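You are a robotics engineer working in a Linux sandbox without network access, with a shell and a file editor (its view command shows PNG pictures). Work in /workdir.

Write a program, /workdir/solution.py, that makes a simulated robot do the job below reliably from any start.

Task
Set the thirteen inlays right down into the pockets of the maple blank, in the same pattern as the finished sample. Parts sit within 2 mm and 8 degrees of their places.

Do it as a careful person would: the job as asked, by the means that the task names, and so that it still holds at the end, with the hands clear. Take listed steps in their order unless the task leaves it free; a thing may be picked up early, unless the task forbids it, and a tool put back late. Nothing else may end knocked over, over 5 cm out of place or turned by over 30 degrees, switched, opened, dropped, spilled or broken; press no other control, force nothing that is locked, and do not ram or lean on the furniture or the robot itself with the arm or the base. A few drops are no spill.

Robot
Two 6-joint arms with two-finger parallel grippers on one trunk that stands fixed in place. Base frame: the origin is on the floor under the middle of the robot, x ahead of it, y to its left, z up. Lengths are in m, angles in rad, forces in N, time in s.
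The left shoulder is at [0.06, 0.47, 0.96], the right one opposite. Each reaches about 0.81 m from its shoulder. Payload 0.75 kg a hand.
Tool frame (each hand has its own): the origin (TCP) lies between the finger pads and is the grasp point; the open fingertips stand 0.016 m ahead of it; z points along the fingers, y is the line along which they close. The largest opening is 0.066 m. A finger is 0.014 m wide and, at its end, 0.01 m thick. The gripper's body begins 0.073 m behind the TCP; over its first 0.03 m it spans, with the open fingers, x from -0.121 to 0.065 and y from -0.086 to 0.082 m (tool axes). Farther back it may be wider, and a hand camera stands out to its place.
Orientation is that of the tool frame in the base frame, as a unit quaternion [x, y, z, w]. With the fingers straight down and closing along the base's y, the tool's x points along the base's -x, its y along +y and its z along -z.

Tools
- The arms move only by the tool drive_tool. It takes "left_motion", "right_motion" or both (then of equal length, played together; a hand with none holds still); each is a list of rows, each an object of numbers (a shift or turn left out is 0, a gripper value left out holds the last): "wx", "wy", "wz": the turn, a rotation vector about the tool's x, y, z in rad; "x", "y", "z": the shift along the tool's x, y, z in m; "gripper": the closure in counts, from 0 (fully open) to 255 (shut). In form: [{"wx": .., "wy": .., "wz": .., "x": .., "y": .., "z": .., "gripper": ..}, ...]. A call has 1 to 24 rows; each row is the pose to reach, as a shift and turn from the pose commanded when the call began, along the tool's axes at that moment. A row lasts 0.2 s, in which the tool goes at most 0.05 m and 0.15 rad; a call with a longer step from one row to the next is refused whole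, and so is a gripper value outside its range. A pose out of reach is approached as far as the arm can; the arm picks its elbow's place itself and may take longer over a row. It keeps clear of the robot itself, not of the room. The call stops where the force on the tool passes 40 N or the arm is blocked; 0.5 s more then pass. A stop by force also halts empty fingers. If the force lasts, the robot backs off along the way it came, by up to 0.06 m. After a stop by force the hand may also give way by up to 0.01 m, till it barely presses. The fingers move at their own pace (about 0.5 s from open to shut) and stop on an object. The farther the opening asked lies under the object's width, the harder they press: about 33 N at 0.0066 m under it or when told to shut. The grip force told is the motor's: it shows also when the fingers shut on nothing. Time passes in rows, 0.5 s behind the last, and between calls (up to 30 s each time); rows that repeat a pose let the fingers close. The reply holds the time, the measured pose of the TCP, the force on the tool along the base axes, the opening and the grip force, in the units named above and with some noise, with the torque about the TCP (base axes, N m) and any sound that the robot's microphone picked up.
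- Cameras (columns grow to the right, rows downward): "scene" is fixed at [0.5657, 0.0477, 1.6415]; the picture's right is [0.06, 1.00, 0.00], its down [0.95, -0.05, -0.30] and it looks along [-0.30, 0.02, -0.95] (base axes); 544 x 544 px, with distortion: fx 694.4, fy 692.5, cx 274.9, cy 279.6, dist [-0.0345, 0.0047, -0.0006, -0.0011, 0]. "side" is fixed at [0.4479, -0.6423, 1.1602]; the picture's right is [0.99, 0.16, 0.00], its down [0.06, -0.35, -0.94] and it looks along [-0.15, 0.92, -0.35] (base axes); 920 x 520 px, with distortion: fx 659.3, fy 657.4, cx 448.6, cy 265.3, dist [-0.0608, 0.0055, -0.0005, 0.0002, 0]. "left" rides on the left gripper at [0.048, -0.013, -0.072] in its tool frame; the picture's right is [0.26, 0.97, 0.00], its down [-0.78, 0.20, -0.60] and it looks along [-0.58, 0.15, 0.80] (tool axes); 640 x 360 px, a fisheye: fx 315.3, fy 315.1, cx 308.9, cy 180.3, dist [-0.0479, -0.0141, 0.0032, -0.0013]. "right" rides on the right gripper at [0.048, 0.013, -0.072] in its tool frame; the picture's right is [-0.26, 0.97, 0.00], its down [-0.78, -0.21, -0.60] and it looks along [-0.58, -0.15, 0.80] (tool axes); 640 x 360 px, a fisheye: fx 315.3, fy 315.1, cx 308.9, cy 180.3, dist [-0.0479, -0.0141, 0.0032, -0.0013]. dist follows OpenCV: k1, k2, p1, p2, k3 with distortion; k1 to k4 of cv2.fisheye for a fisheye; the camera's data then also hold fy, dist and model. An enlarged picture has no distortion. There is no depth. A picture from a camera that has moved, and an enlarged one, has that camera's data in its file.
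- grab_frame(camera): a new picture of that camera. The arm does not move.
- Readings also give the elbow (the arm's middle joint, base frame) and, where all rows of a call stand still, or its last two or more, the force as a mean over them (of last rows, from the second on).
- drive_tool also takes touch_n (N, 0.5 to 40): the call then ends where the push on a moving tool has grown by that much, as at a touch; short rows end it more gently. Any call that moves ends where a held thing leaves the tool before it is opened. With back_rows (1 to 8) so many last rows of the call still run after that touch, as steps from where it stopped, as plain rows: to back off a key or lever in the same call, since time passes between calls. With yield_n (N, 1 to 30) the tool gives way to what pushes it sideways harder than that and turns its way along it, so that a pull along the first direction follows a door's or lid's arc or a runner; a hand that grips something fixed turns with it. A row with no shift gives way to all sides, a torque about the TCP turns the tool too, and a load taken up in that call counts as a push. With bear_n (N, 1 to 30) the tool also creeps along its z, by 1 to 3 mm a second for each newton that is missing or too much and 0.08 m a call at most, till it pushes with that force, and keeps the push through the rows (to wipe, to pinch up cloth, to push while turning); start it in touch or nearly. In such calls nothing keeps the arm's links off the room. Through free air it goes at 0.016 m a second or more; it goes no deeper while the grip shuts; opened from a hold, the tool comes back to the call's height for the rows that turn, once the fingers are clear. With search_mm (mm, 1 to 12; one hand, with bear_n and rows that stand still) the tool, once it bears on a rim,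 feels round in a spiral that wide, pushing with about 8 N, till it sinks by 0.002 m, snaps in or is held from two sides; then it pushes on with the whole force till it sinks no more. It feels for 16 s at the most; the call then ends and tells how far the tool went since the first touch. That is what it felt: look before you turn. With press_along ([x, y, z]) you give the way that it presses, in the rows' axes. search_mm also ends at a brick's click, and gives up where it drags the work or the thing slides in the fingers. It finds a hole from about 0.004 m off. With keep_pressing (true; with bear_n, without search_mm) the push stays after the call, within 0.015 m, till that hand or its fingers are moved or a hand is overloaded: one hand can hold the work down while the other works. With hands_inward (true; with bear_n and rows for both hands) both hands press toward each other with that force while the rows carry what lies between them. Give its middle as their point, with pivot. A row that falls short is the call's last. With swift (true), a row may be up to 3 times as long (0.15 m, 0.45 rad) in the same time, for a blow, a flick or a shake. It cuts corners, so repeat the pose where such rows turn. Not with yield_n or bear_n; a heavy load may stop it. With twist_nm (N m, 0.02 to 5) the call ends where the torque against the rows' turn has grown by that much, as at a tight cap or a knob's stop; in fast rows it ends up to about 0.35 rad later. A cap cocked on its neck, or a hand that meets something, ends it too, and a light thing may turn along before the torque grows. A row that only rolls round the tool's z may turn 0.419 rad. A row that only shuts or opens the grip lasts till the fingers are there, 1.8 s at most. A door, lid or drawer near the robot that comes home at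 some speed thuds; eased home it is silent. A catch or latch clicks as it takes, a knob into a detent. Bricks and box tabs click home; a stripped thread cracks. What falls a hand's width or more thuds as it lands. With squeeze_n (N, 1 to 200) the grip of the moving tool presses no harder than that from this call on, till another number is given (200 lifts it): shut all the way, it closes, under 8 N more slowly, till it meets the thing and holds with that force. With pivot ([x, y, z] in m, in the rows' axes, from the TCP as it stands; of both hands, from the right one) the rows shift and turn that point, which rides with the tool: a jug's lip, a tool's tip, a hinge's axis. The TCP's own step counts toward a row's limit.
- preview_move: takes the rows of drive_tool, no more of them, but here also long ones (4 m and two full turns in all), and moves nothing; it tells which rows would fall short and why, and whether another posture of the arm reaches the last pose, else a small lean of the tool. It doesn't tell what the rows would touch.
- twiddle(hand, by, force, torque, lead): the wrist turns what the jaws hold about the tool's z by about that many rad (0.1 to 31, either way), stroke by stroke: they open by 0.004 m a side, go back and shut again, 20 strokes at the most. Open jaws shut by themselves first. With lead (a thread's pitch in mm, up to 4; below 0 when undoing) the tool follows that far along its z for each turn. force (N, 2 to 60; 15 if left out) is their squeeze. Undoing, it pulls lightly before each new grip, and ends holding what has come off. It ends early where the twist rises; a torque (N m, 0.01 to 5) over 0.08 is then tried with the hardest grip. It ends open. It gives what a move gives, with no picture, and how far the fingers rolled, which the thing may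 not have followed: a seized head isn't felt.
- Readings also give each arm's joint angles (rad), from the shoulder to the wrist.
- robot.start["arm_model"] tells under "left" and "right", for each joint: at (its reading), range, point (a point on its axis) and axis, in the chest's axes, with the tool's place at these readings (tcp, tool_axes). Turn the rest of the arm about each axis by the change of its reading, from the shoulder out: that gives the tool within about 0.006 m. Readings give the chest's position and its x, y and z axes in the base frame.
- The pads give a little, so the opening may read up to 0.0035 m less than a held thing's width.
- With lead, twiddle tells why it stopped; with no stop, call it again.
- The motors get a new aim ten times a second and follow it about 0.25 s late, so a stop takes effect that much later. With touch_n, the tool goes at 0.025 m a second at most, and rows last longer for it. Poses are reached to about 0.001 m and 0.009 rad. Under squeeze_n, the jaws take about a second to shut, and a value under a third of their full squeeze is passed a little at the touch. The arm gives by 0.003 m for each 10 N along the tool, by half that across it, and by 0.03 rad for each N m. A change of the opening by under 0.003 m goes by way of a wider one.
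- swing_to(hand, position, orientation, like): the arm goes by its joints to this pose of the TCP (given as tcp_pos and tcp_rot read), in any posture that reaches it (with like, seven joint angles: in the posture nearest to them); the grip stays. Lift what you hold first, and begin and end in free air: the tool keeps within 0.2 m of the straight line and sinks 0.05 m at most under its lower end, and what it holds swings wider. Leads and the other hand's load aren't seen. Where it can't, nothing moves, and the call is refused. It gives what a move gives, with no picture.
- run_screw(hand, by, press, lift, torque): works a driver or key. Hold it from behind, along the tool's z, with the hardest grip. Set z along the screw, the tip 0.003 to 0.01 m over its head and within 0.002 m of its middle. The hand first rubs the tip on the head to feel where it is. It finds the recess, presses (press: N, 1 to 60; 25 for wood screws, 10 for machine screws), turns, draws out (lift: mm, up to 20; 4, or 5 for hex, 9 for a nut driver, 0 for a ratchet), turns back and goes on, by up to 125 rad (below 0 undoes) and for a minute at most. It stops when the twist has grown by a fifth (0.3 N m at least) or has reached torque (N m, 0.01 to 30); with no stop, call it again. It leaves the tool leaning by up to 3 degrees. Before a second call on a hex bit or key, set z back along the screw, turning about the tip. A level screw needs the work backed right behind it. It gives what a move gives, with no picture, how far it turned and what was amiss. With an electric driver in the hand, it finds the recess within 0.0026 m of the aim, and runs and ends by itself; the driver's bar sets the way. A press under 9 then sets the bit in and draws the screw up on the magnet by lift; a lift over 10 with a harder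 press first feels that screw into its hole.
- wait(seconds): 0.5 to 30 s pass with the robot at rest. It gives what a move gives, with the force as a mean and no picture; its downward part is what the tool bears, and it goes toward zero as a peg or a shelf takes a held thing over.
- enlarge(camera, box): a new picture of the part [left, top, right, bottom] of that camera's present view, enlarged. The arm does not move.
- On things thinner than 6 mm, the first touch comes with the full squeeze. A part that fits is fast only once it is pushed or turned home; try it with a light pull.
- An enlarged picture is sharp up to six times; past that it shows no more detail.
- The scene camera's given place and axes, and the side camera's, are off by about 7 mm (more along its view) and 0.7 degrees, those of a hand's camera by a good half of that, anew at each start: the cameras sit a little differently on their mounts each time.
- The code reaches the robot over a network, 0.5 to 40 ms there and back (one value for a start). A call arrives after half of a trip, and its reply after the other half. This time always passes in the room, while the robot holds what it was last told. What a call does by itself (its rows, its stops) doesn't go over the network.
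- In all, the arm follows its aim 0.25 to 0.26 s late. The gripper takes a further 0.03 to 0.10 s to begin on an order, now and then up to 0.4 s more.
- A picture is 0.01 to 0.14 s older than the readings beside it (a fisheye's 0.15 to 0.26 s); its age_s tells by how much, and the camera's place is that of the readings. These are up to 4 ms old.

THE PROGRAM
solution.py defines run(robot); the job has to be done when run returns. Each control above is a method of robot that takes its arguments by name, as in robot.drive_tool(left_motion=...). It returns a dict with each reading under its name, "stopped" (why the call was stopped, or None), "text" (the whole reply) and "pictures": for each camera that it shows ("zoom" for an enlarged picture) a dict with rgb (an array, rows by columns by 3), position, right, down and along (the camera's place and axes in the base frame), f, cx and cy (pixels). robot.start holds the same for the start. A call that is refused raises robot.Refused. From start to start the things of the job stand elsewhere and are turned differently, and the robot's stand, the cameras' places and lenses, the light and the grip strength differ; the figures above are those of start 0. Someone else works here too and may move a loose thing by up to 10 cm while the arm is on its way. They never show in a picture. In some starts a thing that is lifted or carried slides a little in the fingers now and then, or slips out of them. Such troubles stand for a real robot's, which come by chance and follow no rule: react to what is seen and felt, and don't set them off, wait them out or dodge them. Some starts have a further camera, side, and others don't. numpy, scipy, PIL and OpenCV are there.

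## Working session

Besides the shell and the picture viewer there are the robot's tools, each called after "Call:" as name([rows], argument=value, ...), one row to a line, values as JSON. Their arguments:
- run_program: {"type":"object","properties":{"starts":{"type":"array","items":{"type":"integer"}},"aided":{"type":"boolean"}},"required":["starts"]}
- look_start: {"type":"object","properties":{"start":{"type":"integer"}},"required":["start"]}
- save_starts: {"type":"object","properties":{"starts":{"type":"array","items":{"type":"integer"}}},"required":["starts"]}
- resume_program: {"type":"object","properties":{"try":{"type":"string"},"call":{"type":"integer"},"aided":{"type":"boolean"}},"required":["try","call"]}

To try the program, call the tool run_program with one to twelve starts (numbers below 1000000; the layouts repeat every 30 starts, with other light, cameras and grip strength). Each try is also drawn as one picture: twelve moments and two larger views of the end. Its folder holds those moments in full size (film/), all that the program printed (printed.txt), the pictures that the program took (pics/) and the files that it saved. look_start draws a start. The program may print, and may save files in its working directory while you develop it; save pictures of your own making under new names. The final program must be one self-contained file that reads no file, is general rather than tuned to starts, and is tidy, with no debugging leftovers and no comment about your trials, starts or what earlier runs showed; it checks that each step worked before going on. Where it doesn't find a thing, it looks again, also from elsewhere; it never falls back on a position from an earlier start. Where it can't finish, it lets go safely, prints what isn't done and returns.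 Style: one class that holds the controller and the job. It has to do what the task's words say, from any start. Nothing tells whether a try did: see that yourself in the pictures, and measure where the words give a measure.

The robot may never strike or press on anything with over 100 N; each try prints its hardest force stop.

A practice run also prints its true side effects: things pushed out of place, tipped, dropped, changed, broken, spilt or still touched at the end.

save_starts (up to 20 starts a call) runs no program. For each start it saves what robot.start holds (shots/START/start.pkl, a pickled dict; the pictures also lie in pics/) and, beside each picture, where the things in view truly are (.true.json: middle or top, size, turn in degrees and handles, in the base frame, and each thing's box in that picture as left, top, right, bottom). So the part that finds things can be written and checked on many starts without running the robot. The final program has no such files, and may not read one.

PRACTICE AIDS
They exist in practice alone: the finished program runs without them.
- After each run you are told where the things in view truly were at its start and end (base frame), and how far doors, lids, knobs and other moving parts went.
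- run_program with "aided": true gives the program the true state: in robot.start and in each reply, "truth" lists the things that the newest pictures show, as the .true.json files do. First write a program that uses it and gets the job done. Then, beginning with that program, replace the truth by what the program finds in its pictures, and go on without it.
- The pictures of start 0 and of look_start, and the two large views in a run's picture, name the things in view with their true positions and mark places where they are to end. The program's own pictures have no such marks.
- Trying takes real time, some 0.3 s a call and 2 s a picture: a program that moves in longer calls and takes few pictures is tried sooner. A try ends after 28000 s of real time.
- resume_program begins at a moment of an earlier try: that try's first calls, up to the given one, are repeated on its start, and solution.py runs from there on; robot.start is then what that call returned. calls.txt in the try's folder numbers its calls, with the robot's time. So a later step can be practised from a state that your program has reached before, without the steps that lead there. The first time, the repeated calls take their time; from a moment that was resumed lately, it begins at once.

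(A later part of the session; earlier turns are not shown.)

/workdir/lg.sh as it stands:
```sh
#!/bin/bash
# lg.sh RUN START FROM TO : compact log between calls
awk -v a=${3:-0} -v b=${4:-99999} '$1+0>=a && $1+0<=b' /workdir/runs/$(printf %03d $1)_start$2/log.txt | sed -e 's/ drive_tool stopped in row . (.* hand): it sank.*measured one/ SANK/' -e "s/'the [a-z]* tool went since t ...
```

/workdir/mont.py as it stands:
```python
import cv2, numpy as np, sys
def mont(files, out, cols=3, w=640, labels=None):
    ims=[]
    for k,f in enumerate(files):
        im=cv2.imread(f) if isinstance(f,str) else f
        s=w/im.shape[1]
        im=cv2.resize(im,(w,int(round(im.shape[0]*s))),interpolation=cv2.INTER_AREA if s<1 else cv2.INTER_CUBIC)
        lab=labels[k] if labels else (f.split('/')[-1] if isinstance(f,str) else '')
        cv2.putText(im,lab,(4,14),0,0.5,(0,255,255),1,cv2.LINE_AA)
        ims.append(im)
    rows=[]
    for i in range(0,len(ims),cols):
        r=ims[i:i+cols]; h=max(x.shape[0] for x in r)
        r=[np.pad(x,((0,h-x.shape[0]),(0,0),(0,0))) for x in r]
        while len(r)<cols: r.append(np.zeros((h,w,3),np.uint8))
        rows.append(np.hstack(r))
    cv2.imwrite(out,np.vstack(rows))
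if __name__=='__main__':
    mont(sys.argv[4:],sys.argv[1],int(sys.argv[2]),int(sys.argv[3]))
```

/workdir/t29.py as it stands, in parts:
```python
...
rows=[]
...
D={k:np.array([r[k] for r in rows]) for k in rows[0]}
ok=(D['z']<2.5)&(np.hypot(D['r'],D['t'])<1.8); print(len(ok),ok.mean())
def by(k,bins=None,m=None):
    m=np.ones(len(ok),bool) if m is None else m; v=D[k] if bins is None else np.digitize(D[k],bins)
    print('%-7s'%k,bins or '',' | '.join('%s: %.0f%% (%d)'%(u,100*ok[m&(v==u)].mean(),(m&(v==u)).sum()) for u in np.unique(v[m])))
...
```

```bash
cd /workdir && cat t29.py && python3 t29.py 020 | head -80 && ls runs | tail -30
```

```text
import glob,sys,numpy as np
names='call shape pocket side slant width H d0 pull bias over amp a_down a_pull tilt extra wend r t z kz drag slip Fr Ft Fz n1 fast'.split()
rows=[]
for f in sorted(glob.glob(f'runs/{sys.argv[1]}_*/res.txt')):
    for l in open(f):
        d=dict(zip(names,l.split())); d={k:(v if k in('shape','side') else float(v)) for k,v in d.items()}; d['start']=f.split('start')[1].split('/')[0]; rows.append(d)
D={k:np.array([r[k] for r in rows]) for k in rows[0]}
ok=(D['z']<2.5)&(np.hypot(D['r'],D['t'])<1.8); print(len(ok),ok.mean())
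def by(k,bins=None,m=None):
    m=np.ones(len(ok),bool) if m is None else m; v=D[k] if bins is None else np.digitize(D[k],bins)
    print('%-7s'%k,bins or '',' | '.join('%s: %.0f%% (%d)'%(u,100*ok[m&(v==u)].mean(),(m&(v==u)).sum()) for u in np.unique(v[m])))
if __name__=='__main__':
    by('H'); h=D['H']>0
    for k in 'd0 pull bias over amp fast shape side start n1'.split(): by(k,m=h)
    by('a_down',[30,60,90],h); by('a_pull',[30,60,90],h); by('slant',[10,20,30,40],h); by('tilt',[6,9,12,15],h); by('extra',[.5,1,2],h); by('wend',[1,7],h)
    by('bias',m=~h); by('shape',m=~h)
    for s in np.unique(D['shape']): print(s,end=' '); by('H',m=D['shape']==s)
    for k in ('d0','pull','bias','over','amp'):
        for u in np.unique(D[k][h]): m=h&(D[k]==u); print(k,u,'drag %.2f slip %.2f z_ok %.2f'%(D['drag'][m].mean(),D['slip'][m&(D['slip']>=0)].mean(),D['z'][m&ok].mean()))
639 0.7355242566510172
H        0.0: 62% (89) | 1.0: 71% (160) | 1.5: 80% (203) | 2.0: 74% (187)
d0       1.2: 79% (260) | 2.2: 72% (290)
pull     1.2: 73% (289) | 2.5: 78% (261)
bias     0.0: 68% (261) | 1.5: 82% (289)
over     1.2: 75% (268) | 3.0: 76% (282)
amp      0.0: 74% (256) | 2.5: 77% (294)
fast     0.0: 73% (255) | 1.0: 78% (295)
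shape    arrow: 77% (77) | bar: 68% (200) | diamond: 66% (79) | dot: 87% (157) | lozenge: 84% (37)
side     left: 83% (222) | right: 70% (328)
start    122: 82% (49) | 123: 57% (56) | 124: 88% (42) | 126: 82% (40) | 127: 79% (48) | 128: 52% (46) | 130: 85% (47) | 134: 72% (40) | 135: 95% (44) | 140: 84% (44) | 144: 62% (48) | 147: 72% (46)
n1       1.0: 75% (550)
a_down  [30, 60, 90] 0: 79% (179) | 1: 75% (270) | 2: 68% (88) | 3: 85% (13)
a_pull  [30, 60, 90] 0: 74% (294) | 1: 81% (155) | 2: 80% (59) | 3: 57% (42)
slant   [10, 20, 30, 40] 0: 84% (61) | 1: 81% (130) | 2: 83% (111) | 3: 80% (122) | 4: 55% (126)
tilt    [6, 9, 12, 15] 0: 64% (25) | 1: 71% (118) | 2: 77% (148) | 3: 87% (97) | 4: 72% (162)
extra   [0.5, 1, 2] 0: 72% (408) | 1: 85% (111) | 2: 84% (31)
wend    [1, 7] 0: 80% (495) | 1: 36% (25) | 2: 40% (30)
bias     0.0: 59% (44) | 0.8: 64% (45)
shape    arrow: 62% (13) | bar: 61% (31) | diamond: 58% (12) | dot: 68% (25) | lozenge: 50% (8)
arrow H        0.0: 62% (13) | 1.0: 78% (18) | 1.5: 81% (31) | 2.0: 71% (28)
bar H        0.0: 61% (31) | 1.0: 67% (58) | 1.5: 71% (62) | 2.0: 68% (80)
diamond H        0.0: 58% (12) | 1.0: 53% (30) | 1.5: 76% (25) | 2.0: 71% (24)
dot H        0.0: 68% (25) | 1.0: 79% (43) | 1.5: 90% (70) | 2.0: 89% (44)
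lozenge H        0.0: 50% (8) | 1.0: 100% (11) | 1.5: 73% (15) | 2.0: 82% (11)
d0 1.2 drag 0.47 slip 0.42 z_ok 0.21
d0 2.2 drag 0.47 slip 0.49 z_ok 0.29
pull 1.2 drag 0.46 slip 0.40 z_ok 0.16
pull 2.5 drag 0.48 slip 0.53 z_ok 0.35
bias 0.0 drag 0.47 slip 0.40 z_ok 0.17
bias 1.5 drag 0.47 slip 0.52 z_ok 0.31
over 1.2 drag 0.49 slip 0.45 z_ok 0.29
over 3.0 drag 0.45 slip 0.47 z_ok 0.22
amp 0.0 drag 0.45 slip 0.47 z_ok 0.26
amp 2.5 drag 0.49 slip 0.45 z_ok 0.24
013_start119
013_start95
013_start98
014_start1
014_start17
015_start1
015_start12
015_start17
016_start0
017_start1
017_start10
017_start17
018_start17
018_start47
019_start31
019_start33
019_start38
019_start45
020_start122
020_start123
020_start124
020_start126
020_start127
020_start128
020_start130
020_start134
020_start135
020_start140
020_start144
020_start147
```

```bash
cd /workdir && cat src/c_vision.py
```

```text
# ---------------------------------------------------------------- pictures

def developed(rgb, f, centre, at):
    """A pinhole picture with its colours in Lab and their gradients."""
    lab = cv2.GaussianBlur(cv2.cvtColor(rgb.astype(np.float32) / 255, cv2.COLOR_RGB2Lab), (0, 0), 0.8)
    return Record(rgb=rgb, lab=lab, f=f, centre=centre, at=at, bodies=[], free=rgb.any(-1),
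                  slope_x=cv2.Sobel(lab, -1, 1, 0, scale=0.125), slope_y=cv2.Sobel(lab, -1, 0, 1, scale=0.125))


def camera_pose(shot):
    return pose(Rotation.from_matrix(np.c_[shot['right'], shot['down'], shot['along']]).as_matrix(), shot['position'])


def as_picture(shot):
    return developed(shot['rgb'], shot['f'], np.array([shot['cx'], shot['cy']]) - 0.5, camera_pose(shot))


def stitched(shots):
    """One picture from several enlargements of the same view."""
    f = min(shot['f'] for shot in shots)
    corners = np.array([(np.array([(0, 0), shot['rgb'].shape[1::-1]]) - [shot['cx'], shot['cy']]) * f / shot['f']
                        for shot in shots])
    origin = corners[:, 0].min(0)
    size = np.ceil(corners[:, 1].max(0) - origin).astype(int)
    rgb = np.zeros((size[1], size[0], 3), np.uint8)
    for shot, corner in zip(shots, corners[:, 0]):
        scale = f / shot['f']
        warp = np.c_[np.eye(2) * scale, corner - origin + (scale - 1) / 2]
        cv2.warpAffine(shot['rgb'], warp, size.tolist(), rgb, borderMode=cv2.BORDER_TRANSPARENT)
    return developed(rgb, f, -origin - 0.5, camera_pose(shots[0]))


def coarser(picture, f):
    scale = min(1.0, f / picture.f)
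    rgb = cv2.resize(picture.rgb, None, fx=scale, fy=scale, interpolation=cv2.INTER_AREA)
    return developed(rgb, picture.f * scale, (picture.centre + 0.5) * scale - 0.5, picture.at)


def project(picture, seen):
    """Pixels of points that are given in the camera's frame."""
    return picture.f * seen[..., :2] / np.maximum(seen[..., 2:], 1e-4) + picture.centre


def pixels(picture, points):
    return project(picture, carry(inverse(picture.at), points))


def on_plane(picture, pixel, height):
    ray = np.concatenate([(pixel - picture.centre) / picture.f, np.ones_like(pixel[..., :1])], -1)
    ray = ray @ picture.at[:3, :3].T
    return picture.at[:3, 3] + ray * (height - picture.at[2, 3]) / ray[..., 2:]


def inside(picture, pixel, border=3):
    return ((pixel > border) & (pixel < np.array(picture.rgb.shape[1::-1]) - 1 - border)).all(-1)


def sample(image, pixel):
    grid = np.clip(pixel, -1e4, 1e4).astype(np.float32).reshape(len(pixel), -1, 2)
    values = cv2.remap(image, grid, None, cv2.INTER_LINEAR, borderMode=cv2.BORDER_REPLICATE)
    return values.reshape(pixel.shape[:-1] + image.shape[2:])


def pixel_steps(picture, seen, directions):
    return picture.f * (directions[:, :2] - seen[:, :2] * directions[:, 2:] / seen[:, 2:]) / seen[:, 2:]


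def edge_normals(picture, edges):
    """Unit normals in the picture, pointing outward, of edges given in the camera's frame."""
    along = unit(pixel_steps(picture, edges.points, edges.tangents))
    normals = np.c_[along[:, 1], -along[:, 0]]
    outward = (normals * pixel_steps(picture, edges.points, edges.outward)).sum(1)
    return normals * np.where(outward < 0, -1, 1)[:, None]


def edge_strength(picture, pixel, normals, brighter):
    """How clearly, from 0 to 1, and how steeply the colour changes along the normals at these pixels."""
    dx, dy = sample(picture.slope_x, pixel), sample(picture.slope_y, pixel)
    nx, ny = normals[:, None, :1], normals[:, None, 1:]
    across, along = dx * nx + dy * ny, dx * ny - dy * nx
    steep = np.linalg.norm(across, axis=-1) * (across[..., 0] * brighter[:, None] >= 0)
    net = np.maximum(steep - np.linalg.norm(along, axis=-1), 0) ** 2
    return net / (net + 1.0), steep


def fit_pose(picture, guess, edges_for, prior, reaches, centre=None):
    """Fits a model's edges to a picture, starting from its guessed pose in the camera's frame.

    edges_for(pose) gives the visible edges in the model's frame. prior is the information on the pose round
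    centre (or the guess), in the model's frame. Each of reaches is one round's search width. The result holds the
    pose, the information that the picture gave, and the share of the edge points that lie on an edge.
    """
    centre = guess if centre is None else centre
    fit = Record(at=guess, information=np.zeros((6, 6)), support=0.0, count=0, evidence=0.0)
    for reach in reaches:
        edges = edges_for(fit.at)
        edges = some(edges, inside(picture, project(picture, carry(fit.at, edges.points))))
        if len(edges.points) < 8:
            return Record(at=guess, information=np.zeros((6, 6)), support=0.0, count=0, evidence=0.0)
        seen = placed(edges, fit.at)
        start, normals = project(picture, seen.points), edge_normals(picture, seen)
        scale = picture.f / seen.points[:, 2]
        width = int(np.clip(reach * np.median(scale), 4, 70))
        offsets = np.arange(-width - 1, width + 2.0)
        places = start[:, None] + offsets[:, None] * normals[:, None]
        clear, steep = edge_strength(picture, places, normals, edges.brighter)
        before, here, after = steep[:, :-2], steep[:, 1:-1], steep[:, 2:]
        peaks = clear[:, 1:-1] * ((here > before) & (here >= after))
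        best = np.argsort(-peaks * here, axis=1)[:, :5]
        found = offsets[1:-1] + np.clip(0.5 * (after - before) / np.maximum(2 * here - before - after, 1e-6), -1, 1)
        found, peaks = np.take_along_axis(found, best, 1), np.take_along_axis(peaks, best, 1)
        noise = np.hypot(0.6, edges.blur * scale)
        lengths = np.linalg.norm(np.cross(seen.tangents, unit(seen.points)), axis=1)
        for slack in width * np.array([0.5, 0.35, 0.25, 0.17, 0.12, 0.08, 0.05]):
            points = carry(fit.at, edges.points)
            misses = found - ((project(picture, points) - start) * normals).sum(1)[:, None]
            sd = np.hypot(noise, slack)
            shares = peaks * np.exp(-0.5 * (misses / (1.5 * sd[:, None])) ** 2)
            total = shares.sum(1)
            miss = (shares * misses).sum(1) / (total + 1e-12)
            weight = lengths * total / (total + 0.25) / sd ** 2 / 4
            pull = np.c_[normals, -(normals * points[:, :2]).sum(1) / points[:, 2]] * picture.f / points[:, 2:]
            pull = pull @ fit.at[:3, :3]
            rows = np.c_[pull, np.cross(edges.points, pull)]
            fit.information = rows.T @ (rows * weight[:, None])
            away = twist(inverse(centre) @ fit.at)
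            fit.at = fit.at @ untwist(np.linalg.solve(fit.information + prior, rows.T @ (weight * miss) - prior @ away))
        fit.edges, fit.hits = edges, (peaks * np.exp(-0.5 * (misses / (2 * noise[:, None])) ** 2)).max(1)
        fit.misses = miss / scale
        fit.count = lengths[edges.rim].sum()
        fit.support = (fit.hits * lengths)[edges.rim].sum() / max(fit.count, 1)
        fit.evidence = ((fit.hits - np.where(edges.rim, 0.45, 0.3)) * lengths).sum()
    return fit


def slide(picture, guesses, edges_for, reach, grain=0.4 * MM):
    """The best of the guessed poses, in the camera's frame, each moved by up to reach across the view."""
    depth = max(guesses[0][2, 3], 0.05)
    coarse = coarser(picture, depth / grain)
    steps = np.arange(-np.ceil(reach * coarse.f / depth), reach * coarse.f / depth + 1)
    offsets = np.stack(np.meshgrid(steps, steps), -1).reshape(-1, 2)
    best_score, best = 0.0, guesses[0]
    for guess in guesses:
        edges = placed(edges_for(guess), guess)
        edges = some(edges, inside(coarse, project(coarse, edges.points), 0))
        edges = some(edges, slice(None, None, 1 + len(edges.points) // 120))
        if len(edges.points) < 8:
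            continue
        clear, _ = edge_strength(coarse, project(coarse, edges.points)[:, None] + offsets,
                                 edge_normals(coarse, edges), edges.brighter)
        scores = clear.mean(0) * (1 - 0.1 * (offsets ** 2).sum(1) / steps[0] ** 2)
        if scores.max() > best_score:
            best_score, best = scores.max(), shift(offsets[scores.argmax()] * depth / coarse.f, 0) @ guess
    return best


def plan_view(picture, image, frame, half, step):
    """The image as it would look straight down on the plane z = 0 of frame; rows run along x, columns along y."""
    x, y = (np.arange(-h, h + step / 2, step) for h in half)
    seen = inverse(picture.at) @ frame
    lens = np.array([[picture.f, 0, picture.centre[0]], [0, picture.f, picture.centre[1]], [0, 0, 1]])
    warp = lens @ seen[:3, [0, 1, 3]] @ np.array([[0, step, x[0]], [step, 0, y[0]], [0, 0, 1]])
    return cv2.warpPerspective(image, warp, (len(y), len(x)), flags=cv2.INTER_LINEAR | cv2.WARP_INVERSE_MAP)


def blank_template(step):
    """Bright wood with dark pockets, as weights that sum to nothing."""
    fine = 0.25 * MM
    half = np.ceil(BLANK_TOP.max(0) / step) * step - 2 * step
    size = np.round((2 * half + step) / step).astype(int)
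    image = np.ones(size * int(round(step / fine)), np.float32)
    for shape, at in POCKETS:
        outline = OUTLINES[shape] @ at[:2, :2].T + at[:2, 3]
        cv2.fillPoly(image, [np.round((outline + half + step / 2) / fine)[:, ::-1].astype(np.int32)], 0)
    image = cv2.resize(image, size[::-1].tolist(), interpolation=cv2.INTER_AREA)
    return image - image.mean()


def contrast(picture, size):
    """How much brighter each pixel is than its surroundings, clipped."""
    light = picture.lab[..., 0]
    out = np.clip((cv2.GaussianBlur(light, (0, 0), size / 8) - cv2.GaussianBlur(light, (0, 0), size)) / 12, -1, 1)
    return out * picture.free


def match_row(picture, image, frame, search, turns, step=2 * MM, template=blank_template(2 * MM)):
    """The best match for the row of pockets in the plane of frame, within search of it and for these turns."""
    half = (np.array(template.shape) - 1) / 2 * step + np.round(np.array(search) / step) * step
    image, matches = image.astype(np.float32), []
    for turned in (frame @ about('z', angle) for angle in turns):
        scores = cv2.matchTemplate(plan_view(picture, image, turned, half, step), template, cv2.TM_CCORR)
        best = np.array(np.unravel_index(scores.argmax(), scores.shape)) - (np.array(scores.shape) - 1) / 2
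        matches.append((scores.max() / np.abs(template).sum(), turned @ shift(best * step, 0)))
    return max(matches, key=lambda match: match[0])


def block(picture, bodies):
    """Notes bodies, pairs of a solid and its pose, that stand in the way of the view."""
    mask = picture.free.astype(np.uint8)
    for solid, at in bodies:
        hull = cv2.convexHull(np.clip(pixels(picture, carry(at, solid.corners)), -1e4, 1e4).astype(np.int32))
        cv2.fillConvexPoly(mask, hull, 0)
        cv2.polylines(mask, [hull], True, 0, 1 + int(picture.f * 0.015))
    picture.bodies, picture.free = picture.bodies + bodies, mask > 0


# ---------------------------------------------------------------- telling inlays in a picture

COLOURS = ('red', 'black', 'teal', 'purple')


def paint(picture, colour, dark=0.72):
    """From 0 to 1, how much each pixel has the colour; black is grey and darker than that share of white."""
    red, green, blue = cv2.split(np.log(cv2.GaussianBlur(picture.rgb.astype(np.float32), (0, 0), 1.0) + 10))
    warm, cool = red - green, blue - green
    if colour == 'red':
        margin = np.minimum(np.minimum(warm - 0.25, cool + 0.36 * warm), 0.08 + 0.1 * warm - cool)
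    elif colour == 'teal':
        margin = np.minimum(-0.18 - warm, 0.25 - np.abs(cool))
    elif colour == 'purple':
        margin = np.minimum(warm - 0.08, cool - 0.25 * warm - 0.02)
    else:
        white = np.percentile(green[::8, ::8], 97)
        margin = np.minimum(0.17 - np.hypot(warm - 0.01, cool + 0.02), 0.5 * (white + np.log(dark) - green))
    return np.clip(0.5 + margin / 0.08, 0, 1).astype(np.float32)


def blobs(mask, grain):
    """The outlines of the patches in a mask that are at least grain pixels thick and touch no border."""
    disc = cv2.getStructuringElement(cv2.MORPH_ELLIPSE, (int(grain) | 1,) * 2)
    mask = cv2.morphologyEx(mask.astype(np.uint8), cv2.MORPH_CLOSE, np.ones((1 | int(grain / 3),) * 2, np.uint8))
    outlines, tree = cv2.findContours(cv2.morphologyEx(mask, cv2.MORPH_OPEN, disc), cv2.RETR_CCOMP,
                                      cv2.CHAIN_APPROX_SIMPLE)
    return [outline[:, 0].astype(np.float32) for outline, links in zip(outlines, tree[0] if outlines else ())
            if links[3] < 0 and outline.min() > 0 and (outline.max(0) < np.array(mask.shape[::-1]) - 1).all()]


def upper_corners(solid, turns):
    """Which corners belong to a face that looks upward; only those faces show their own colour."""
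    on_face = solid.corners @ solid.normals.T > solid.levels - solid.radius - 1e-6
    upward = turns[..., 2, :] @ solid.normals.T
    return (upward >= np.minimum(0.55, upward.max(-1, keepdims=True))) @ on_face.T


def attitudes(shape):
    """The turns in which an inlay may lie: on one of its faces, or leaning on something."""
    solid, is_round = SOLIDS[shape], shape == 'dot'
    faces = [-UP] + [np.r_[normal, 0] for normal in side_normals(OUTLINES[shape])[:1 if is_round else None]]
    leans = [[np.sin(tilt) * np.cos(way), np.sin(tilt) * np.sin(way), -np.cos(tilt)]
             for tilt in np.arange(15, 80, 12) * DEG
             for way in np.linspace(0, 2 * np.pi, 1 if is_round else int(24 * np.sin(tilt)), endpoint=False)]
    downs = np.array(faces + leans)
    tips = Rotation.from_rotvec(unit(np.cross(downs, -UP)) * np.arccos(-downs[:, 2:])).as_matrix()
    spins = Rotation.from_rotvec(np.arange(36)[:, None] * UP * np.pi / 18).as_matrix()
    turns = (spins @ tips[:, None]).reshape(-1, 3, 3)
    return Record(turns=turns, resting=np.repeat(np.arange(len(downs)) < len(faces), len(spins)),
                  corners=np.einsum('kij,cj->cki', turns, solid.corners), upper=upper_corners(solid, turns).T)


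ATTITUDES = {shape: attitudes(shape) for shape in OUTLINES}
AROUND = unit([way for way in itertools.product((-1, 0, 1), repeat=3) if any(way)])


def guesses_for(picture, outline, place, shape):
    """Poses near place in which the inlay, or its upper faces, would have about this outline in the picture."""
    seen, ways, lying = carry(inverse(picture.at), place), ring(1, 20), ATTITUDES[shape]
    directions = ways @ pixel_steps(picture, np.tile(seen, (3, 1)), picture.at[:3, :3]).T
    lengths = np.linalg.norm(directions, axis=1)
    reaches = (((outline - project(picture, seen)) @ ways.T).max(0) + 0.5) / lengths - 0.4 * MM
    directions /= lengths[:, None]
    extents, guesses = lying.corners @ directions.T, []
    for extent in (extents.max(0), np.where(lying.upper[..., None], extents, -1).max(0)):
        shifts = (reaches - extent) @ np.linalg.pinv(directions, 1e-3).T
        misses = reaches - extent - shifts @ directions.T
        costs = np.sqrt(misses.var(1) + 0.4 * misses.mean(1) ** 2)
        for resting in (True, False):
            among, kept = np.flatnonzero(lying.resting == resting), []
            for k in among[np.argsort(costs[among])[:60]]:
                form = (lying.corners[:, k] @ AROUND.T).max(0)
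                if len(kept) < 3 and all(np.abs(form - other).max() > 2 * MM for other in kept):
                    kept.append(form)
                    guesses.append(Record(shape=shape, at=pose(lying.turns[k], place + shifts[k]), resting=resting,
                                          cost=costs[k] + 0.15 * MM * (not resting)))
    return guesses


def in_frame(matrix, rotation):
    """The information or variance of a pose, turned from the outer axes into the axes of that pose."""
    both = np.kron(np.eye(2), rotation)
    return both.T @ matrix @ both


def fit_inlay(picture, shape, guess, prior, tint, reach=0.0, bottom=-np.inf):
    """Fits an inlay whose pose in the base frame is known to within reach, by its edges above the height bottom."""
    solid, camera, bodies = SOLIDS[shape], picture.at, picture.bodies

    def edges_for(at):
        edges = visible_edges(solid, inverse(at)[:3, 3])
        points = carry(camera @ at, edges.points)
        return some(edges, ~hidden(points, camera[:3, 3], bodies) & (points[:, 2] > bottom))

    centre = inverse(camera) @ guess
    start = slide(picture, [centre], edges_for, reach) if reach else centre
    fit = fit_pose(picture, start, edges_for, prior, [2 * MM, 1 * MM, 0.5 * MM], centre)
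    fit.pose, fit.coloured, fit.merit = camera @ fit.at, 0.0, -np.inf
    if fit.count:
        upper = carry(fit.pose, solid.corners[upper_corners(solid, fit.pose[:3, :3])])
        upper = np.vstack([upper.mean(0) + share * (upper - upper.mean(0)) for share in (0.25, 0.5, 0.75)])
        upper = upper[~hidden(upper, camera[:3, 3], bodies)]
        beside = carry(fit.pose, (fit.edges.points + 1.2 * MM * fit.edges.outward)[fit.edges.rim])
        fit.coloured = sample(tint, pixels(picture, upper)).mean() if len(upper) else 0.5
        fit.merit = fit.evidence + fit.count * 0.5 * (fit.coloured - 1 - sample(tint, pixels(picture, beside)).mean())
    return fit


def along_view(picture, at):
    """The variance of a fitted pose along the line of sight, where only its apparent size tells."""
    ray = np.r_[unit(carry(inverse(at), picture.at[:3, 3])), 0, 0, 0]
    return np.outer(ray, ray) * (2.5 * MM) ** 2


def refit_inlay(picture, inlay, guess, variance, reach, bottom=-np.inf):
    """Fits an inlay again and weighs the fit against the guess; the variances are in the inlay's frame."""
    prior = np.linalg.inv(variance + 4 * along_view(picture, guess))
    fit = fit_inlay(picture, inlay.shape, guess, prior, paint(picture, inlay.colour, 0.85), reach, bottom)
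    noise = (np.linalg.inv(fit.information + spread(0.05, 0.5)) + along_view(picture, fit.pose)
             + scatter(0.15 * MM, 1 * DEG))
    gain = variance @ np.linalg.inv(variance + noise)
    fit.pose, fit.variance = guess @ untwist(gain @ twist(inverse(guess) @ fit.pose)), variance - gain @ variance
    return fit


def find_inlays(picture, kinds, ground):
    """The inlays of these kinds, pairs of colour and shape, that a picture shows.

    ground(pixel) tells where the middle of an inlay seen at that pixel would be, or None for places to pass over,
    and whether it is even there, with nothing to lean on.
    """
    middle = on_plane(picture, np.array(picture.rgb.shape[1::-1]) / 2, TABLE)
    scale, found = picture.f / carry(inverse(picture.at), middle)[2], []
    for colour in sorted({colour for colour, _ in kinds}):
        for dark in (0.33, 0.5, 0.72, 0.85) if colour == 'black' else (0,):
            tint = paint(picture, colour, dark)
            for outline in blobs((tint > 0.5) & picture.free, 3 * MM * scale):
                place, even = ground((outline.min(0) + outline.max(0)) / 2)
                if place is None:
                    continue
                size = np.sqrt(cv2.contourArea(outline)) * carry(inverse(picture.at), place)[2] / picture.f
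                guesses = [guess for kind, shape in kinds if kind == colour and 6.5 * MM < size < 40 * MM
                           for guess in guesses_for(picture, outline, place, shape)]
                guesses.sort(key=lambda guess: guess.cost + 0.5 * MM * (even and not guess.resting))
                for guess in guesses[:12]:
                    if guess.cost < min(2 * guesses[0].cost + 0.6 * MM, 2 * MM):
                        tilt = 0.3 * DEG if guess.resting else 10 * DEG
                        prior = spread([20 * MM, 20 * MM, 3 * MM], [tilt, tilt, 10 * DEG])
                        fit = fit_inlay(picture, guess.shape, guess.at, in_frame(prior, guess.at[:3, :3]), tint)
                        fit.merit += (0.3 if even else 0.06) * fit.count * guess.resting
                        if fit.support > 0.5 and fit.coloured > 0.5:
                            found.append(Record(**vars(fit), colour=colour, shape=guess.shape, resting=guess.resting))
    best = []
    for inlay in sorted(found, key=lambda inlay: -inlay.merit):
        spot = pixels(picture, inlay.pose[:3, 3])
        if all(np.linalg.norm(spot - pixels(picture, other.pose[:3, 3])) > 10 * MM * scale for other in best):
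            best.append(inlay)
    return best
```

```bash
cd /workdir && cat > t30.py <<'E'
import sys; sys.argv=['','020']
from t29 import *
h=D['H']>0
print('best combo')
m=h&(D['bias']>0)&(D['d0']<2); print(m.sum(),ok[m].mean())
m2=m&(D['pull']>2); print(m2.sum(),ok[m2].mean())
m3=h&(D['bias']>0)&(D['wend']<1); print(m3.sum(),ok[m3].mean()); by('slant',[10,20,30,40,50],m3)
by('slant',[10,20,30,40,50],h&(D['bias']==0)&(D['wend']<1))
by('slant',[10,20,30,40,50],h&(D['wend']>1))
for name,mm in (('slant>40 wend0',(D['slant']>40)&(D['wend']<1)),('wend',D['wend']>1)):
    print(name)
    for i in np.flatnonzero(mm):
        r=rows[i]; print('OK ' if ok[i] else '-- ',r['start'],r['shape'][:3],int(r['pocket']),r['side'][0],'sl%d w%d'%(r['slant'],r['width']),'H%.1f d%.1f p%.1f b%.1f o%.0f f%d'%(r['H'],r['d0'],r['pull'],r['bias'],r['over'],r['fast']),'ad%d ap%d t%d we%d'%(r['a_down'],r['a_pull'],r['tilt'],r['wend']),'| r%.1f t%.1f z%.1f'%(r['r'],r['t'],r['z'])) if not ok[i] or name=='wend' else None
E
python3 t30.py
```

```text
639 0.7355242566510172
best combo
131 0.8320610687022901
65 0.8307692307692308
266 0.8609022556390977
slant   [10, 20, 30, 40, 50] 0: 87% (30) | 1: 89% (74) | 2: 90% (59) | 3: 84% (61) | 4: 78% (41) | 5: 100% (1)
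slant   [10, 20, 30, 40, 50] 0: 81% (31) | 1: 71% (52) | 2: 74% (50) | 3: 77% (60) | 4: 53% (34) | 5: 100% (2)
slant   [10, 20, 30, 40, 50] 1: 50% (4) | 2: 100% (2) | 3: 100% (1) | 4: 36% (44) | 5: 0% (4)
slant>40 wend0
--  123 bar 2 r sl42 w8 H2.0 d1.2 p1.2 b0.0 o1 f1 ad73 ap98 t15 we0 | r4.9 t2.3 z6.5
--  123 dia 3 r sl41 w15 H1.0 d2.2 p2.5 b1.5 o3 f1 ad53 ap53 t4 we0 | r0.6 t-1.8 z3.7
--  123 dot 5 l sl44 w12 H1.5 d2.2 p2.5 b0.0 o1 f0 ad18 ap18 t14 we0 | r0.8 t-0.5 z2.9
--  123 dot 5 l sl44 w12 H1.0 d2.2 p1.2 b0.0 o3 f1 ad48 ap48 t9 we0 | r2.5 t0.2 z4.3
--  124 arr 0 r sl42 w26 H2.0 d2.2 p2.5 b1.5 o1 f0 ad24 ap22 t16 we0 | r2.6 t1.1 z4.6
--  127 dot 5 r sl43 w12 H1.0 d2.2 p1.2 b0.0 o3 f1 ad68 ap68 t9 we0 | r3.3 t-1.1 z4.9
--  127 dia 9 l sl42 w15 H1.0 d2.2 p1.2 b1.5 o3 f0 ad37 ap37 t6 we0 | r2.2 t0.9 z4.9
--  127 dia 9 l sl43 w15 H1.0 d1.2 p1.2 b0.0 o3 f1 ad37 ap37 t6 we0 | r1.9 t-0.6 z4.9
--  128 arr 0 r sl43 w14 H2.0 d2.2 p2.5 b0.0 o3 f0 ad10 ap8 t16 we0 | r1.2 t-0.3 z5.9
--  128 bar 10 l sl48 w8 H2.0 d1.2 p1.2 b0.0 o1 f1 ad31 ap6 t15 we0 | r0.9 t-0.6 z5.2
--  128 bar 10 l sl49 w8 H1.0 d2.2 p2.5 b0.0 o3 f0 ad31 ap6 t7 we0 | r1.6 t1.1 z3.5
--  128 bar 10 l sl49 w8 H1.0 d2.2 p2.5 b0.0 o3 f1 ad31 ap6 t7 we0 | r2.0 t1.6 z3.3
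--  128 bar 10 l sl49 w8 H1.0 d1.2 p1.2 b0.0 o3 f1 ad31 ap6 t7 we0 | r1.5 t1.2 z3.5
--  128 bar 10 l sl48 w8 H1.0 d2.2 p1.2 b1.5 o1 f0 ad31 ap6 t7 we0 | r2.0 t1.6 z3.4
--  128 bar 10 l sl48 w8 H1.5 d2.2 p2.5 b0.0 o1 f1 ad71 ap96 t11 we0 | r2.0 t2.0 z-0.9
--  128 dot 7 r sl43 w12 H2.0 d2.2 p2.5 b1.5 o1 f0 ad21 ap21 t16 we0 | r3.8 t0.3 z7.7
--  130 bar 4 r sl55 w8 H0.0 d0.0 p0.0 b0.0 o0 f1 ad0 ap0 t0 we0 | r1.0 t-0.2 z4.4
--  130 bar 4 r sl54 w8 H0.0 d0.0 p0.0 b0.0 o0 f1 ad0 ap0 t0 we0 | r3.1 t0.4 z5.1
--  130 dot 5 r sl43 w12 H2.0 d2.2 p2.5 b1.5 o3 f0 ad48 ap48 t16 we0 | r-1.8 t-0.3 z-0.3
--  130 dot 5 r sl43 w12 H1.0 d1.2 p2.5 b1.5 o1 f0 ad18 ap18 t9 we0 | r-1.5 t-1.7 z1.7
--  130 dot 5 r sl43 w12 H1.0 d2.2 p2.5 b1.5 o1 f0 ad18 ap18 t9 we0 | r-1.6 t-1.2 z0.9
--  130 dot 5 r sl45 w12 H1.5 d1.2 p2.5 b0.0 o3 f0 ad18 ap18 t14 we0 | r1.8 t0.1 z4.7
--  134 dot 5 l sl42 w12 H1.0 d1.2 p1.2 b0.0 o3 f1 ad19 ap19 t9 we0 | r3.4 t-0.9 z5.3
--  134 arr 0 r sl43 w14 H0.0 d0.0 p0.0 b0.0 o0 f1 ad0 ap0 t0 we0 | r2.8 t3.9 z6.0
--  134 arr 0 r sl43 w14 H0.0 d0.0 p0.0 b0.8 o0 f0 ad0 ap0 t0 we0 | r1.7 t0.7 z5.5
--  134 arr 0 r sl46 w14 H2.0 d2.2 p1.2 b0.0 o3 f0 ad19 ap17 t16 we0 | r4.7 t-1.8 z3.5
--  134 arr 0 r sl46 w14 H1.5 d2.2 p2.5 b0.0 o1 f0 ad75 ap79 t8 we0 | r3.3 t3.2 z3.0
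--  134 arr 0 r sl47 w14 H1.0 d2.2 p1.2 b0.0 o1 f1 ad75 ap79 t5 we0 | r1.8 t3.5 z2.5
--  144 dot 7 r sl41 w12 H0.0 d0.0 p0.0 b0.8 o0 f1 ad0 ap0 t0 we0 | r0.6 t0.1 z3.6
wend
OK  123 arr 0 r sl28 w26 H0.0 d0.0 p0.0 b0.8 o0 f0 ad0 ap0 t0 we5 | r0.3 t1.3 z2.1
OK  123 arr 0 r sl28 w26 H1.0 d1.2 p2.5 b0.0 o3 f0 ad18 ap15 t13 we5 | r0.9 t-0.6 z-0.2
OK  123 dot 1 r sl32 w12 H2.0 d2.2 p2.5 b0.0 o1 f1 ad54 ap54 t16 we5 | r-0.1 t-0.4 z0.5
--  123 bar 4 r sl50 w8 H2.0 d2.2 p1.2 b0.0 o1 f0 ad29 ap4 t15 we5 | r3.1 t0.5 z5.7
--  123 bar 4 r sl49 w8 H1.0 d1.2 p1.2 b0.0 o1 f0 ad69 ap94 t7 we5 | r2.7 t-1.0 z5.7
--  123 bar 4 r sl50 w8 H2.0 d1.2 p2.5 b1.5 o3 f0 ad29 ap4 t15 we5 | r-1.5 t1.1 z4.4
--  123 bar 4 r sl50 w8 H1.5 d2.2 p1.2 b1.5 o3 f1 ad29 ap4 t11 we5 | r3.1 t0.5 z5.6
--  123 bar 4 r sl49 w8 H1.0 d1.2 p1.2 b1.5 o1 f0 ad29 ap4 t7 we5 | r-1.1 t1.0 z4.9
--  123 bar 4 r sl50 w8 H2.0 d2.2 p2.5 b0.0 o1 f0 ad30 ap5 t15 we5 | r3.3 t1.4 z5.7
--  123 bar 4 r sl49 w8 H1.0 d2.2 p2.5 b0.0 o1 f1 ad30 ap5 t7 we5 | r-1.8 t0.9 z4.2
--  123 bar 4 r sl49 w8 H2.0 d2.2 p1.2 b1.5 o1 f1 ad30 ap5 t15 we5 | r3.1 t0.4 z5.8
--  123 bar 4 r sl49 w8 H1.0 d1.2 p1.2 b0.0 o3 f1 ad30 ap5 t7 we5 | r3.5 t0.2 z6.0
--  123 bar 4 r sl49 w8 H1.5 d2.2 p2.5 b1.5 o1 f1 ad30 ap5 t11 we5 | r-1.6 t1.2 z4.5
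--  123 bar 4 r sl49 w8 H1.5 d1.2 p1.2 b0.0 o3 f0 ad30 ap5 t11 we9 | r3.7 t-0.3 z5.8
--  123 bar 4 r sl49 w8 H1.0 d2.2 p2.5 b0.0 o1 f1 ad30 ap5 t7 we9 | r2.9 t0.4 z5.6
OK  123 bar 4 r sl49 w8 H2.0 d1.2 p2.5 b1.5 o1 f0 ad30 ap5 t15 we12 | r0.1 t0.6 z1.2
--  123 bar 4 r sl48 w8 H2.0 d2.2 p2.5 b0.0 o1 f0 ad30 ap5 t15 we12 | r-1.2 t0.9 z4.2
--  123 bar 4 r sl47 w8 H0.0 d0.0 p0.0 b0.8 o0 f0 ad0 ap0 t0 we9 | r2.5 t2.2 z5.4
--  123 bar 4 r sl48 w8 H2.0 d2.2 p1.2 b0.0 o3 f1 ad30 ap5 t15 we9 | r3.2 t0.7 z5.7
--  123 bar 4 r sl47 w8 H1.5 d2.2 p1.2 b0.0 o1 f0 ad31 ap6 t11 we9 | r-1.0 t0.5 z3.8
--  123 bar 4 r sl47 w8 H2.0 d2.2 p1.2 b0.0 o1 f1 ad71 ap96 t15 we9 | r3.9 t-0.5 z5.7
--  123 bar 4 r sl47 w8 H1.5 d1.2 p2.5 b1.5 o3 f1 ad31 ap6 t11 we9 | r-0.0 t1.2 z4.8
OK  123 bar 4 r sl47 w8 H1.0 d1.2 p1.2 b1.5 o1 f0 ad31 ap6 t7 we9 | r-1.2 t0.5 z1.5
OK  127 bar 8 l sl43 w8 H1.0 d2.2 p1.2 b0.0 o3 f0 ad31 ap6 t7 we9 | r-0.0 t-0.4 z1.7
OK  127 bar 8 l sl42 w8 H1.0 d2.2 p1.2 b0.0 o1 f1 ad31 ap6 t7 we9 | r0.3 t-0.4 z0.0
OK  127 bar 8 l sl42 w8 H1.5 d1.2 p1.2 b0.0 o1 f0 ad31 ap6 t11 we9 | r0.5 t-0.3 z0.5
OK  127 bar 8 l sl43 w8 H0.0 d0.0 p0.0 b0.0 o0 f1 ad0 ap0 t0 we9 | r0.0 t-0.7 z-1.0
--  128 bar 8 r sl44 w8 H1.5 d2.2 p1.2 b1.5 o1 f0 ad30 ap5 t11 we9 | r3.1 t1.4 z6.4
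--  128 bar 8 r sl44 w8 H2.0 d1.2 p1.2 b1.5 o3 f1 ad30 ap5 t15 we9 | r2.9 t2.2 z6.6
--  128 bar 8 r sl44 w8 H2.0 d2.2 p1.2 b0.0 o1 f1 ad30 ap5 t15 we9 | r4.2 t1.5 z6.8
OK  128 bar 8 r sl43 w8 H2.0 d1.2 p2.5 b1.5 o1 f0 ad30 ap5 t15 we9 | r-0.4 t1.3 z1.2
--  130 arr 12 l sl18 w14 H1.5 d1.2 p1.2 b0.0 o3 f1 ad12 ap10 t16 we5 | r2.3 t0.9 z5.4
OK  134 dot 11 l sl21 w12 H0.0 d0.0 p0.0 b0.8 o0 f0 ad0 ap0 t0 we5 | r0.5 t-0.2 z1.5
OK  134 dot 11 l sl21 w12 H2.0 d1.2 p1.2 b1.5 o3 f1 ad29 ap29 t16 we5 | r0.6 t-0.4 z1.3
OK  134 arr 12 l sl17 w14 H2.0 d2.2 p2.5 b0.0 o3 f0 ad69 ap73 t10 we5 | r0.6 t1.1 z2.2
--  134 arr 12 l sl18 w14 H1.0 d2.2 p2.5 b0.0 o1 f0 ad69 ap73 t5 we5 | r-0.1 t-1.2 z3.0
OK  134 arr 12 l sl18 w14 H1.0 d1.2 p2.5 b0.0 o1 f0 ad69 ap73 t5 we5 | r0.4 t0.8 z2.1
OK  134 bar 4 r sl49 w8 H2.0 d1.2 p2.5 b0.0 o3 f1 ad29 ap4 t15 we9 | r0.8 t-0.3 z0.6
OK  134 bar 4 r sl49 w8 H1.0 d2.2 p2.5 b1.5 o3 f1 ad29 ap4 t7 we9 | r0.7 t-0.3 z0.6
OK  134 bar 4 r sl49 w8 H1.0 d1.2 p2.5 b1.5 o3 f1 ad69 ap94 t7 we9 | r0.4 t-0.0 z0.7
OK  134 bar 4 r sl49 w8 H1.5 d1.2 p1.2 b1.5 o3 f0 ad29 ap4 t11 we9 | r0.6 t-0.2 z0.8
OK  144 bar 10 l sl42 w8 H0.0 d0.0 p0.0 b0.0 o0 f1 ad0 ap0 t0 we5 | r0.5 t0.1 z-0.6
OK  144 bar 10 l sl41 w8 H1.5 d1.2 p2.5 b0.0 o3 f1 ad71 ap96 t11 we5 | r0.5 t-0.2 z-0.2
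OK  144 bar 10 l sl42 w8 H1.0 d1.2 p1.2 b1.5 o1 f1 ad31 ap6 t7 we5 | r0.3 t-0.2 z-0.3
--  144 bar 10 l sl42 w8 H1.0 d2.2 p2.5 b0.0 o3 f1 ad70 ap96 t7 we5 | r2.1 t-1.4 z4.2
OK  144 bar 10 l sl42 w8 H2.0 d2.2 p2.5 b0.0 o3 f1 ad30 ap5 t15 we5 | r0.6 t-0.1 z-0.3
OK  144 bar 8 r sl42 w8 H1.5 d2.2 p1.2 b0.0 o1 f0 ad30 ap5 t11 we12 | r0.4 t0.6 z1.8
OK  144 bar 8 r sl42 w8 H1.5 d1.2 p2.5 b0.0 o3 f1 ad30 ap5 t11 we12 | r-0.0 t1.1 z2.0
OK  144 bar 8 r sl42 w8 H0.0 d0.0 p0.0 b0.0 o0 f0 ad0 ap0 t0 we12 | r0.1 t1.5 z1.6
--  144 bar 8 r sl42 w8 H0.0 d0.0 p0.0 b0.0 o0 f0 ad0 ap0 t0 we12 | r0.5 t0.7 z2.9
--  144 bar 8 r sl42 w8 H1.5 d2.2 p2.5 b0.0 o1 f0 ad30 ap5 t11 we12 | r-0.4 t1.6 z2.6
--  144 bar 8 r sl42 w8 H2.0 d2.2 p2.5 b1.5 o1 f1 ad30 ap5 t15 we12 | r0.6 t1.0 z2.7
--  144 bar 8 r sl43 w8 H0.0 d0.0 p0.0 b0.0 o0 f1 ad0 ap0 t0 we12 | r1.4 t0.2 z2.8
--  144 bar 8 r sl43 w8 H1.5 d1.2 p1.2 b1.5 o3 f1 ad30 ap5 t11 we12 | r-0.4 t1.3 z2.6
--  144 bar 8 r sl42 w8 H2.0 d1.2 p2.5 b0.0 o3 f0 ad30 ap5 t15 we12 | r-0.3 t1.5 z2.7
--  144 bar 8 r sl43 w8 H2.0 d1.2 p1.2 b1.5 o1 f1 ad30 ap5 t15 we12 | r-0.1 t1.2 z2.6
--  144 bar 8 r sl42 w8 H1.0 d1.2 p1.2 b1.5 o1 f1 ad30 ap5 t7 we12 | r-0.3 t1.6 z2.7
--  144 bar 8 r sl42 w8 H2.0 d1.2 p2.5 b1.5 o3 f0 ad30 ap5 t15 we12 | r0.5 t0.9 z2.9
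--  144 bar 8 r sl49 w8 H2.0 d1.2 p1.2 b0.0 o3 f0 ad30 ap5 t15 we9 | r3.2 t1.8 z5.9
--  144 bar 8 r sl49 w8 H1.5 d2.2 p1.2 b0.0 o3 f1 ad30 ap5 t11 we5 | r3.0 t0.2 z5.2
--  144 bar 8 r sl49 w8 H1.5 d2.2 p1.2 b0.0 o1 f0 ad30 ap5 t11 we5 | r3.9 t1.7 z5.3
--  144 bar 8 r sl48 w8 H1.0 d2.2 p2.5 b1.5 o3 f0 ad30 ap5 t7 we5 | r-1.1 t1.5 z2.3
OK  144 bar 8 r sl49 w8 H1.0 d1.2 p1.2 b1.5 o3 f1 ad30 ap5 t7 we5 | r-1.2 t1.2 z1.1
```

```bash
cd /workdir && grep -n "plan 4" runs/020_start123/log.txt | head; grep order runs/020_start123/log.txt; ./lg.sh 20 123 490 530
```

```text
208: 220   424 plan 4 black bar (440.4 -61.4 746.5) t0 y-160 s0.82 cost 4.4 right w8 slant 48>49 roll -0 seat
259: 265   501 plan 4 black bar (440.4 -61.4 746.5) t0 y-160 s0.82 cost 4.5 right w8 slant 48>49 roll -0 seat
304: 307   578 plan 4 black bar (440.4 -61.4 746.5) t0 y-160 s0.82 cost 4.4 right w8 slant 48>49 roll -0 seat
358: 353   656 plan 4 black bar (440.4 -61.4 746.5) t0 y-160 s0.82 cost 4.3 right w8 slant 48>49 roll -0 seat
406: 401   759 plan 4 black bar (440.4 -61.4 746.5) t0 y-160 s0.82 cost 4.3 right w8 slant 48>49 roll -0 seat
457: 451   849 plan 4 black bar (440.4 -61.4 746.5) t0 y-160 s0.82 cost 4.4 right w8 slant 48>49 roll -0 seat
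459: 456   861 plan 4 black bar (438.8 -61.8 746.5) t0 y-159 s0.82 cost 4.3 right w8 slant 48>49 roll 0 seat
608: 583  1035 plan 4 black bar (527.4 -47.3 753.5) t0 y-177 s0.96 cost 5.3 right w8 slant 48>49 roll 0 seat
610: 586  1048 plan 4 black bar (525.1 -46.0 753.5) t0 y4 s0.91 cost 5.2 right w8 slant 48>49 roll 0 seat
  42    71 order [[], [0, 2], [], [2, 4], [], [4], [5], [6, 8], [], [8, 10], [], [10], [11]]
 491 920 blank pic 189 4 True s0.93 n298 [2.9 0.8 -1.3 |-0.4 0.4 -0.0]
 491 920 off (-1.8 -0.1 4.4) tilt 4.8
 493 922 held pic 190 True s0.84 c0.97 n60 first [-0.1 0.0 0.1 |-0.0 -0.1 -0.0] o6.8
 493 922 blank pic 190 4 True s0.89 n335 [-1.7 -0.2 -0.2 |-0.2 0.4 0.1]
 493 922 off (-2.9 -1.1 14.3) tilt 4.3
 495 924 held pic 191 True s0.85 c0.96 n60 first [-0.0 0.0 -0.1 |0.0 -0.1 -0.1] o6.8
 495 924 blank pic 191 4 True s0.90 n354 [1.1 0.7 -0.2 |-0.1 0.1 0.2]
 495 924 off (4.7 1.4 17.9) tilt 17.5
 497 926 held pic 192 True s0.83 c0.96 n60 first [0.0 -0.0 -0.0 |0.0 -0.1 0.1] o6.7
 497 926 blank pic 192 4 True s0.90 n338 [-0.5 0.8 0.1 |-0.1 -0.0 0.1]
 497 926 off (3.0 2.2 14.2) tilt 17.2
 499 932 blank pic 193 4 True s0.91 n320 [0.4 0.2 -1.0 |-0.2 0.3 -0.0]
 499 932 off (2.0 2.4 5.6) tilt 5.1
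 501 933 held pic 194 True s0.84 c0.99 n60 first [0.0 -0.0 0.1 |-0.1 0.2 -0.1] o6.7
 501 933 blank pic 194 4 True s0.91 n352 [-0.0 0.1 1.4 |0.0 0.1 0.1]
 501 933 off (2.2 1.6 15.7) tilt 4.6
 503 935 held pic 195 True s0.82 c0.97 n60 first [-0.0 -0.0 -0.1 |0.0 -0.1 0.1] o6.7
 503 935 blank pic 195 4 True s0.90 n359 [-0.5 1.2 0.1 |-0.0 0.1 0.2]
 503 935 off (2.5 1.6 18.7) tilt 10.7
 505 937 held pic 196 True s0.83 c0.97 n59 first [0.0 -0.0 0.1 |-0.0 0.2 0.0] o6.7
 505 937 blank pic 196 4 True s0.89 n337 [0.5 -0.1 0.3 |-0.2 -0.1 0.1]
 505 937 off (1.3 0.7 13.0) tilt 9.8
 507 942 blank pic 197 4 True s0.93 n298 [2.2 0.8 0.1 |0.0 0.1 0.2]
 507 942 off (-1.5 -0.0 4.9) tilt 4.9
 509 944 held pic 198 True s0.85 c0.98 n59 first [0.0 -0.0 -0.1 |0.0 -0.1 -0.0] o6.7
 509 944 blank pic 198 4 True s0.90 n336 [-1.2 -0.7 0.3 |-0.2 0.1 0.2]
 509 944 off (-2.0 -0.7 15.3) tilt 4.4
 511 947 held pic 199 True s0.83 c0.95 n60 first [-0.1 0.0 -0.0 |-0.0 -0.0 -0.1] o6.7
 511 947 blank pic 199 4 True s0.91 n339 [-0.4 0.8 0.2 |-0.2 0.1 0.2]
 511 947 off (2.5 1.8 17.8) tilt 20.0
 513 948 held pic 200 True s0.82 c0.95 n60 first [0.0 0.0 -0.0 |0.0 -0.1 0.0] o6.7
 513 948 blank pic 200 4 True s0.90 n335 [0.5 -0.7 0.0 |-0.0 0.1 0.0]
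 513 948 off (2.1 2.4 14.3) tilt 19.7
 515 954 blank pic 201 4 True s0.91 n321 [-0.2 0.2 -0.2 |-0.3 0.3 -0.1]
 515 954 off (1.6 3.2 5.7) tilt 5.4
 517 955 held pic 202 True s0.82 c0.98 n59 first [0.0 0.0 0.1 |-0.0 0.2 -0.0] o6.7
 517 955 blank pic 202 4 True s0.90 n344 [0.7 -1.5 0.6 |0.0 0.1 -0.0]
 517 955 off (1.9 2.1 14.8) tilt 4.9
 519 957 held pic 203 True s0.80 c0.95 n60 first [-0.1 0.0 -0.0 |0.0 -0.2 -0.1] o6.7
 519 957 blank pic 203 4 True s0.90 n363 [-0.4 0.5 -0.9 |-0.1 0.2 0.1]
 519 957 off (3.6 2.2 19.0) tilt 12.1
 521 959 held pic 204 True s0.84 c0.95 n60 first [-0.0 -0.0 -0.0 |0.0 -0.0 0.0] o6.7
 521 959 blank pic 204 4 True s0.90 n346 [-0.3 1.2 1.1 |-0.0 -0.1 0.1]
 521 959 off (1.6 2.8 13.7) tilt 11.3
 523 964 blank pic 205 4 True s0.90 n307 [1.8 0.3 -0.3 |-0.1 0.2 0.0]
 523 964 off (-1.9 -0.5 4.2) tilt 5.0
 525 966 held pic 206 True s0.83 c0.97 n60 first [-0.1 0.0 0.0 |-0.0 -0.3 0.4] o6.8
 525 966 blank pic 206 4 True s0.90 n331 [-0.9 -0.5 1.4 |0.0 0.1 0.2]
 525 966 off (-2.1 -0.8 14.4) tilt 4.9
 527 969 held pic 207 True s0.84 c0.91 n60 first [0.0 -0.0 -0.0 |0.0 -0.0 -0.1] o6.7
 527 969 blank pic 207 4 True s0.90 n327 [0.0 1.1 0.8 |-0.1 0.1 0.2]
 527 969 off (2.3 1.2 18.5) tilt 23.1
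 529 971 held pic 208 True s0.82 c0.96 n60 first [-0.0 -0.0 -0.1 |0.0 -0.1 0.0] o6.7
 529 971 blank pic 208 4 True s0.91 n317 [-0.4 0.1 -0.8 |-0.1 0.1 0.2]
 529 971 off (2.1 1.7 14.1) tilt 22.7
```

```bash
cd /workdir && python3 v.py 20 123 c0.7 189 192 193 196 197 201 && cat v.py | head -30
```

```text
# v.py RUN START pics...  -> /tmp/m.png
import sys,cv2,numpy as np
from mont import mont
run,st=sys.argv[1:3]; a=sys.argv[3:]; crop=1.0; raw=False
if a[0].startswith('c'): crop=float(a[0][1:]); a=a[1:]
if a[0]=='raw': raw=True; a=a[1:]
ims=[]
for n in a:
    d=f'/workdir/runs/{int(run):03d}_start{st}'
    if raw:
        import pickle; im=cv2.imdecode(pickle.load(open(f'{d}/k{int(n):03d}.pkl','rb'))['rgb'],1)[:,:,::-1]; im=(255*(im/255.)**.7).astype(np.uint8)
    else: im=cv2.imread(f'{d}/v{int(n):03d}.jpg')
    h,w=im.shape[:2]; m=int((1-crop)/2*h); k=int((1-crop)/2*w); ims.append(im[m:h-m,k:w-k].copy())
n=len(ims); cols=min(n,4) if n!=6 else 3
mont(ims,'/tmp/m.png',cols,{1:900,2:600,3:480}.get(cols,380),a)
```

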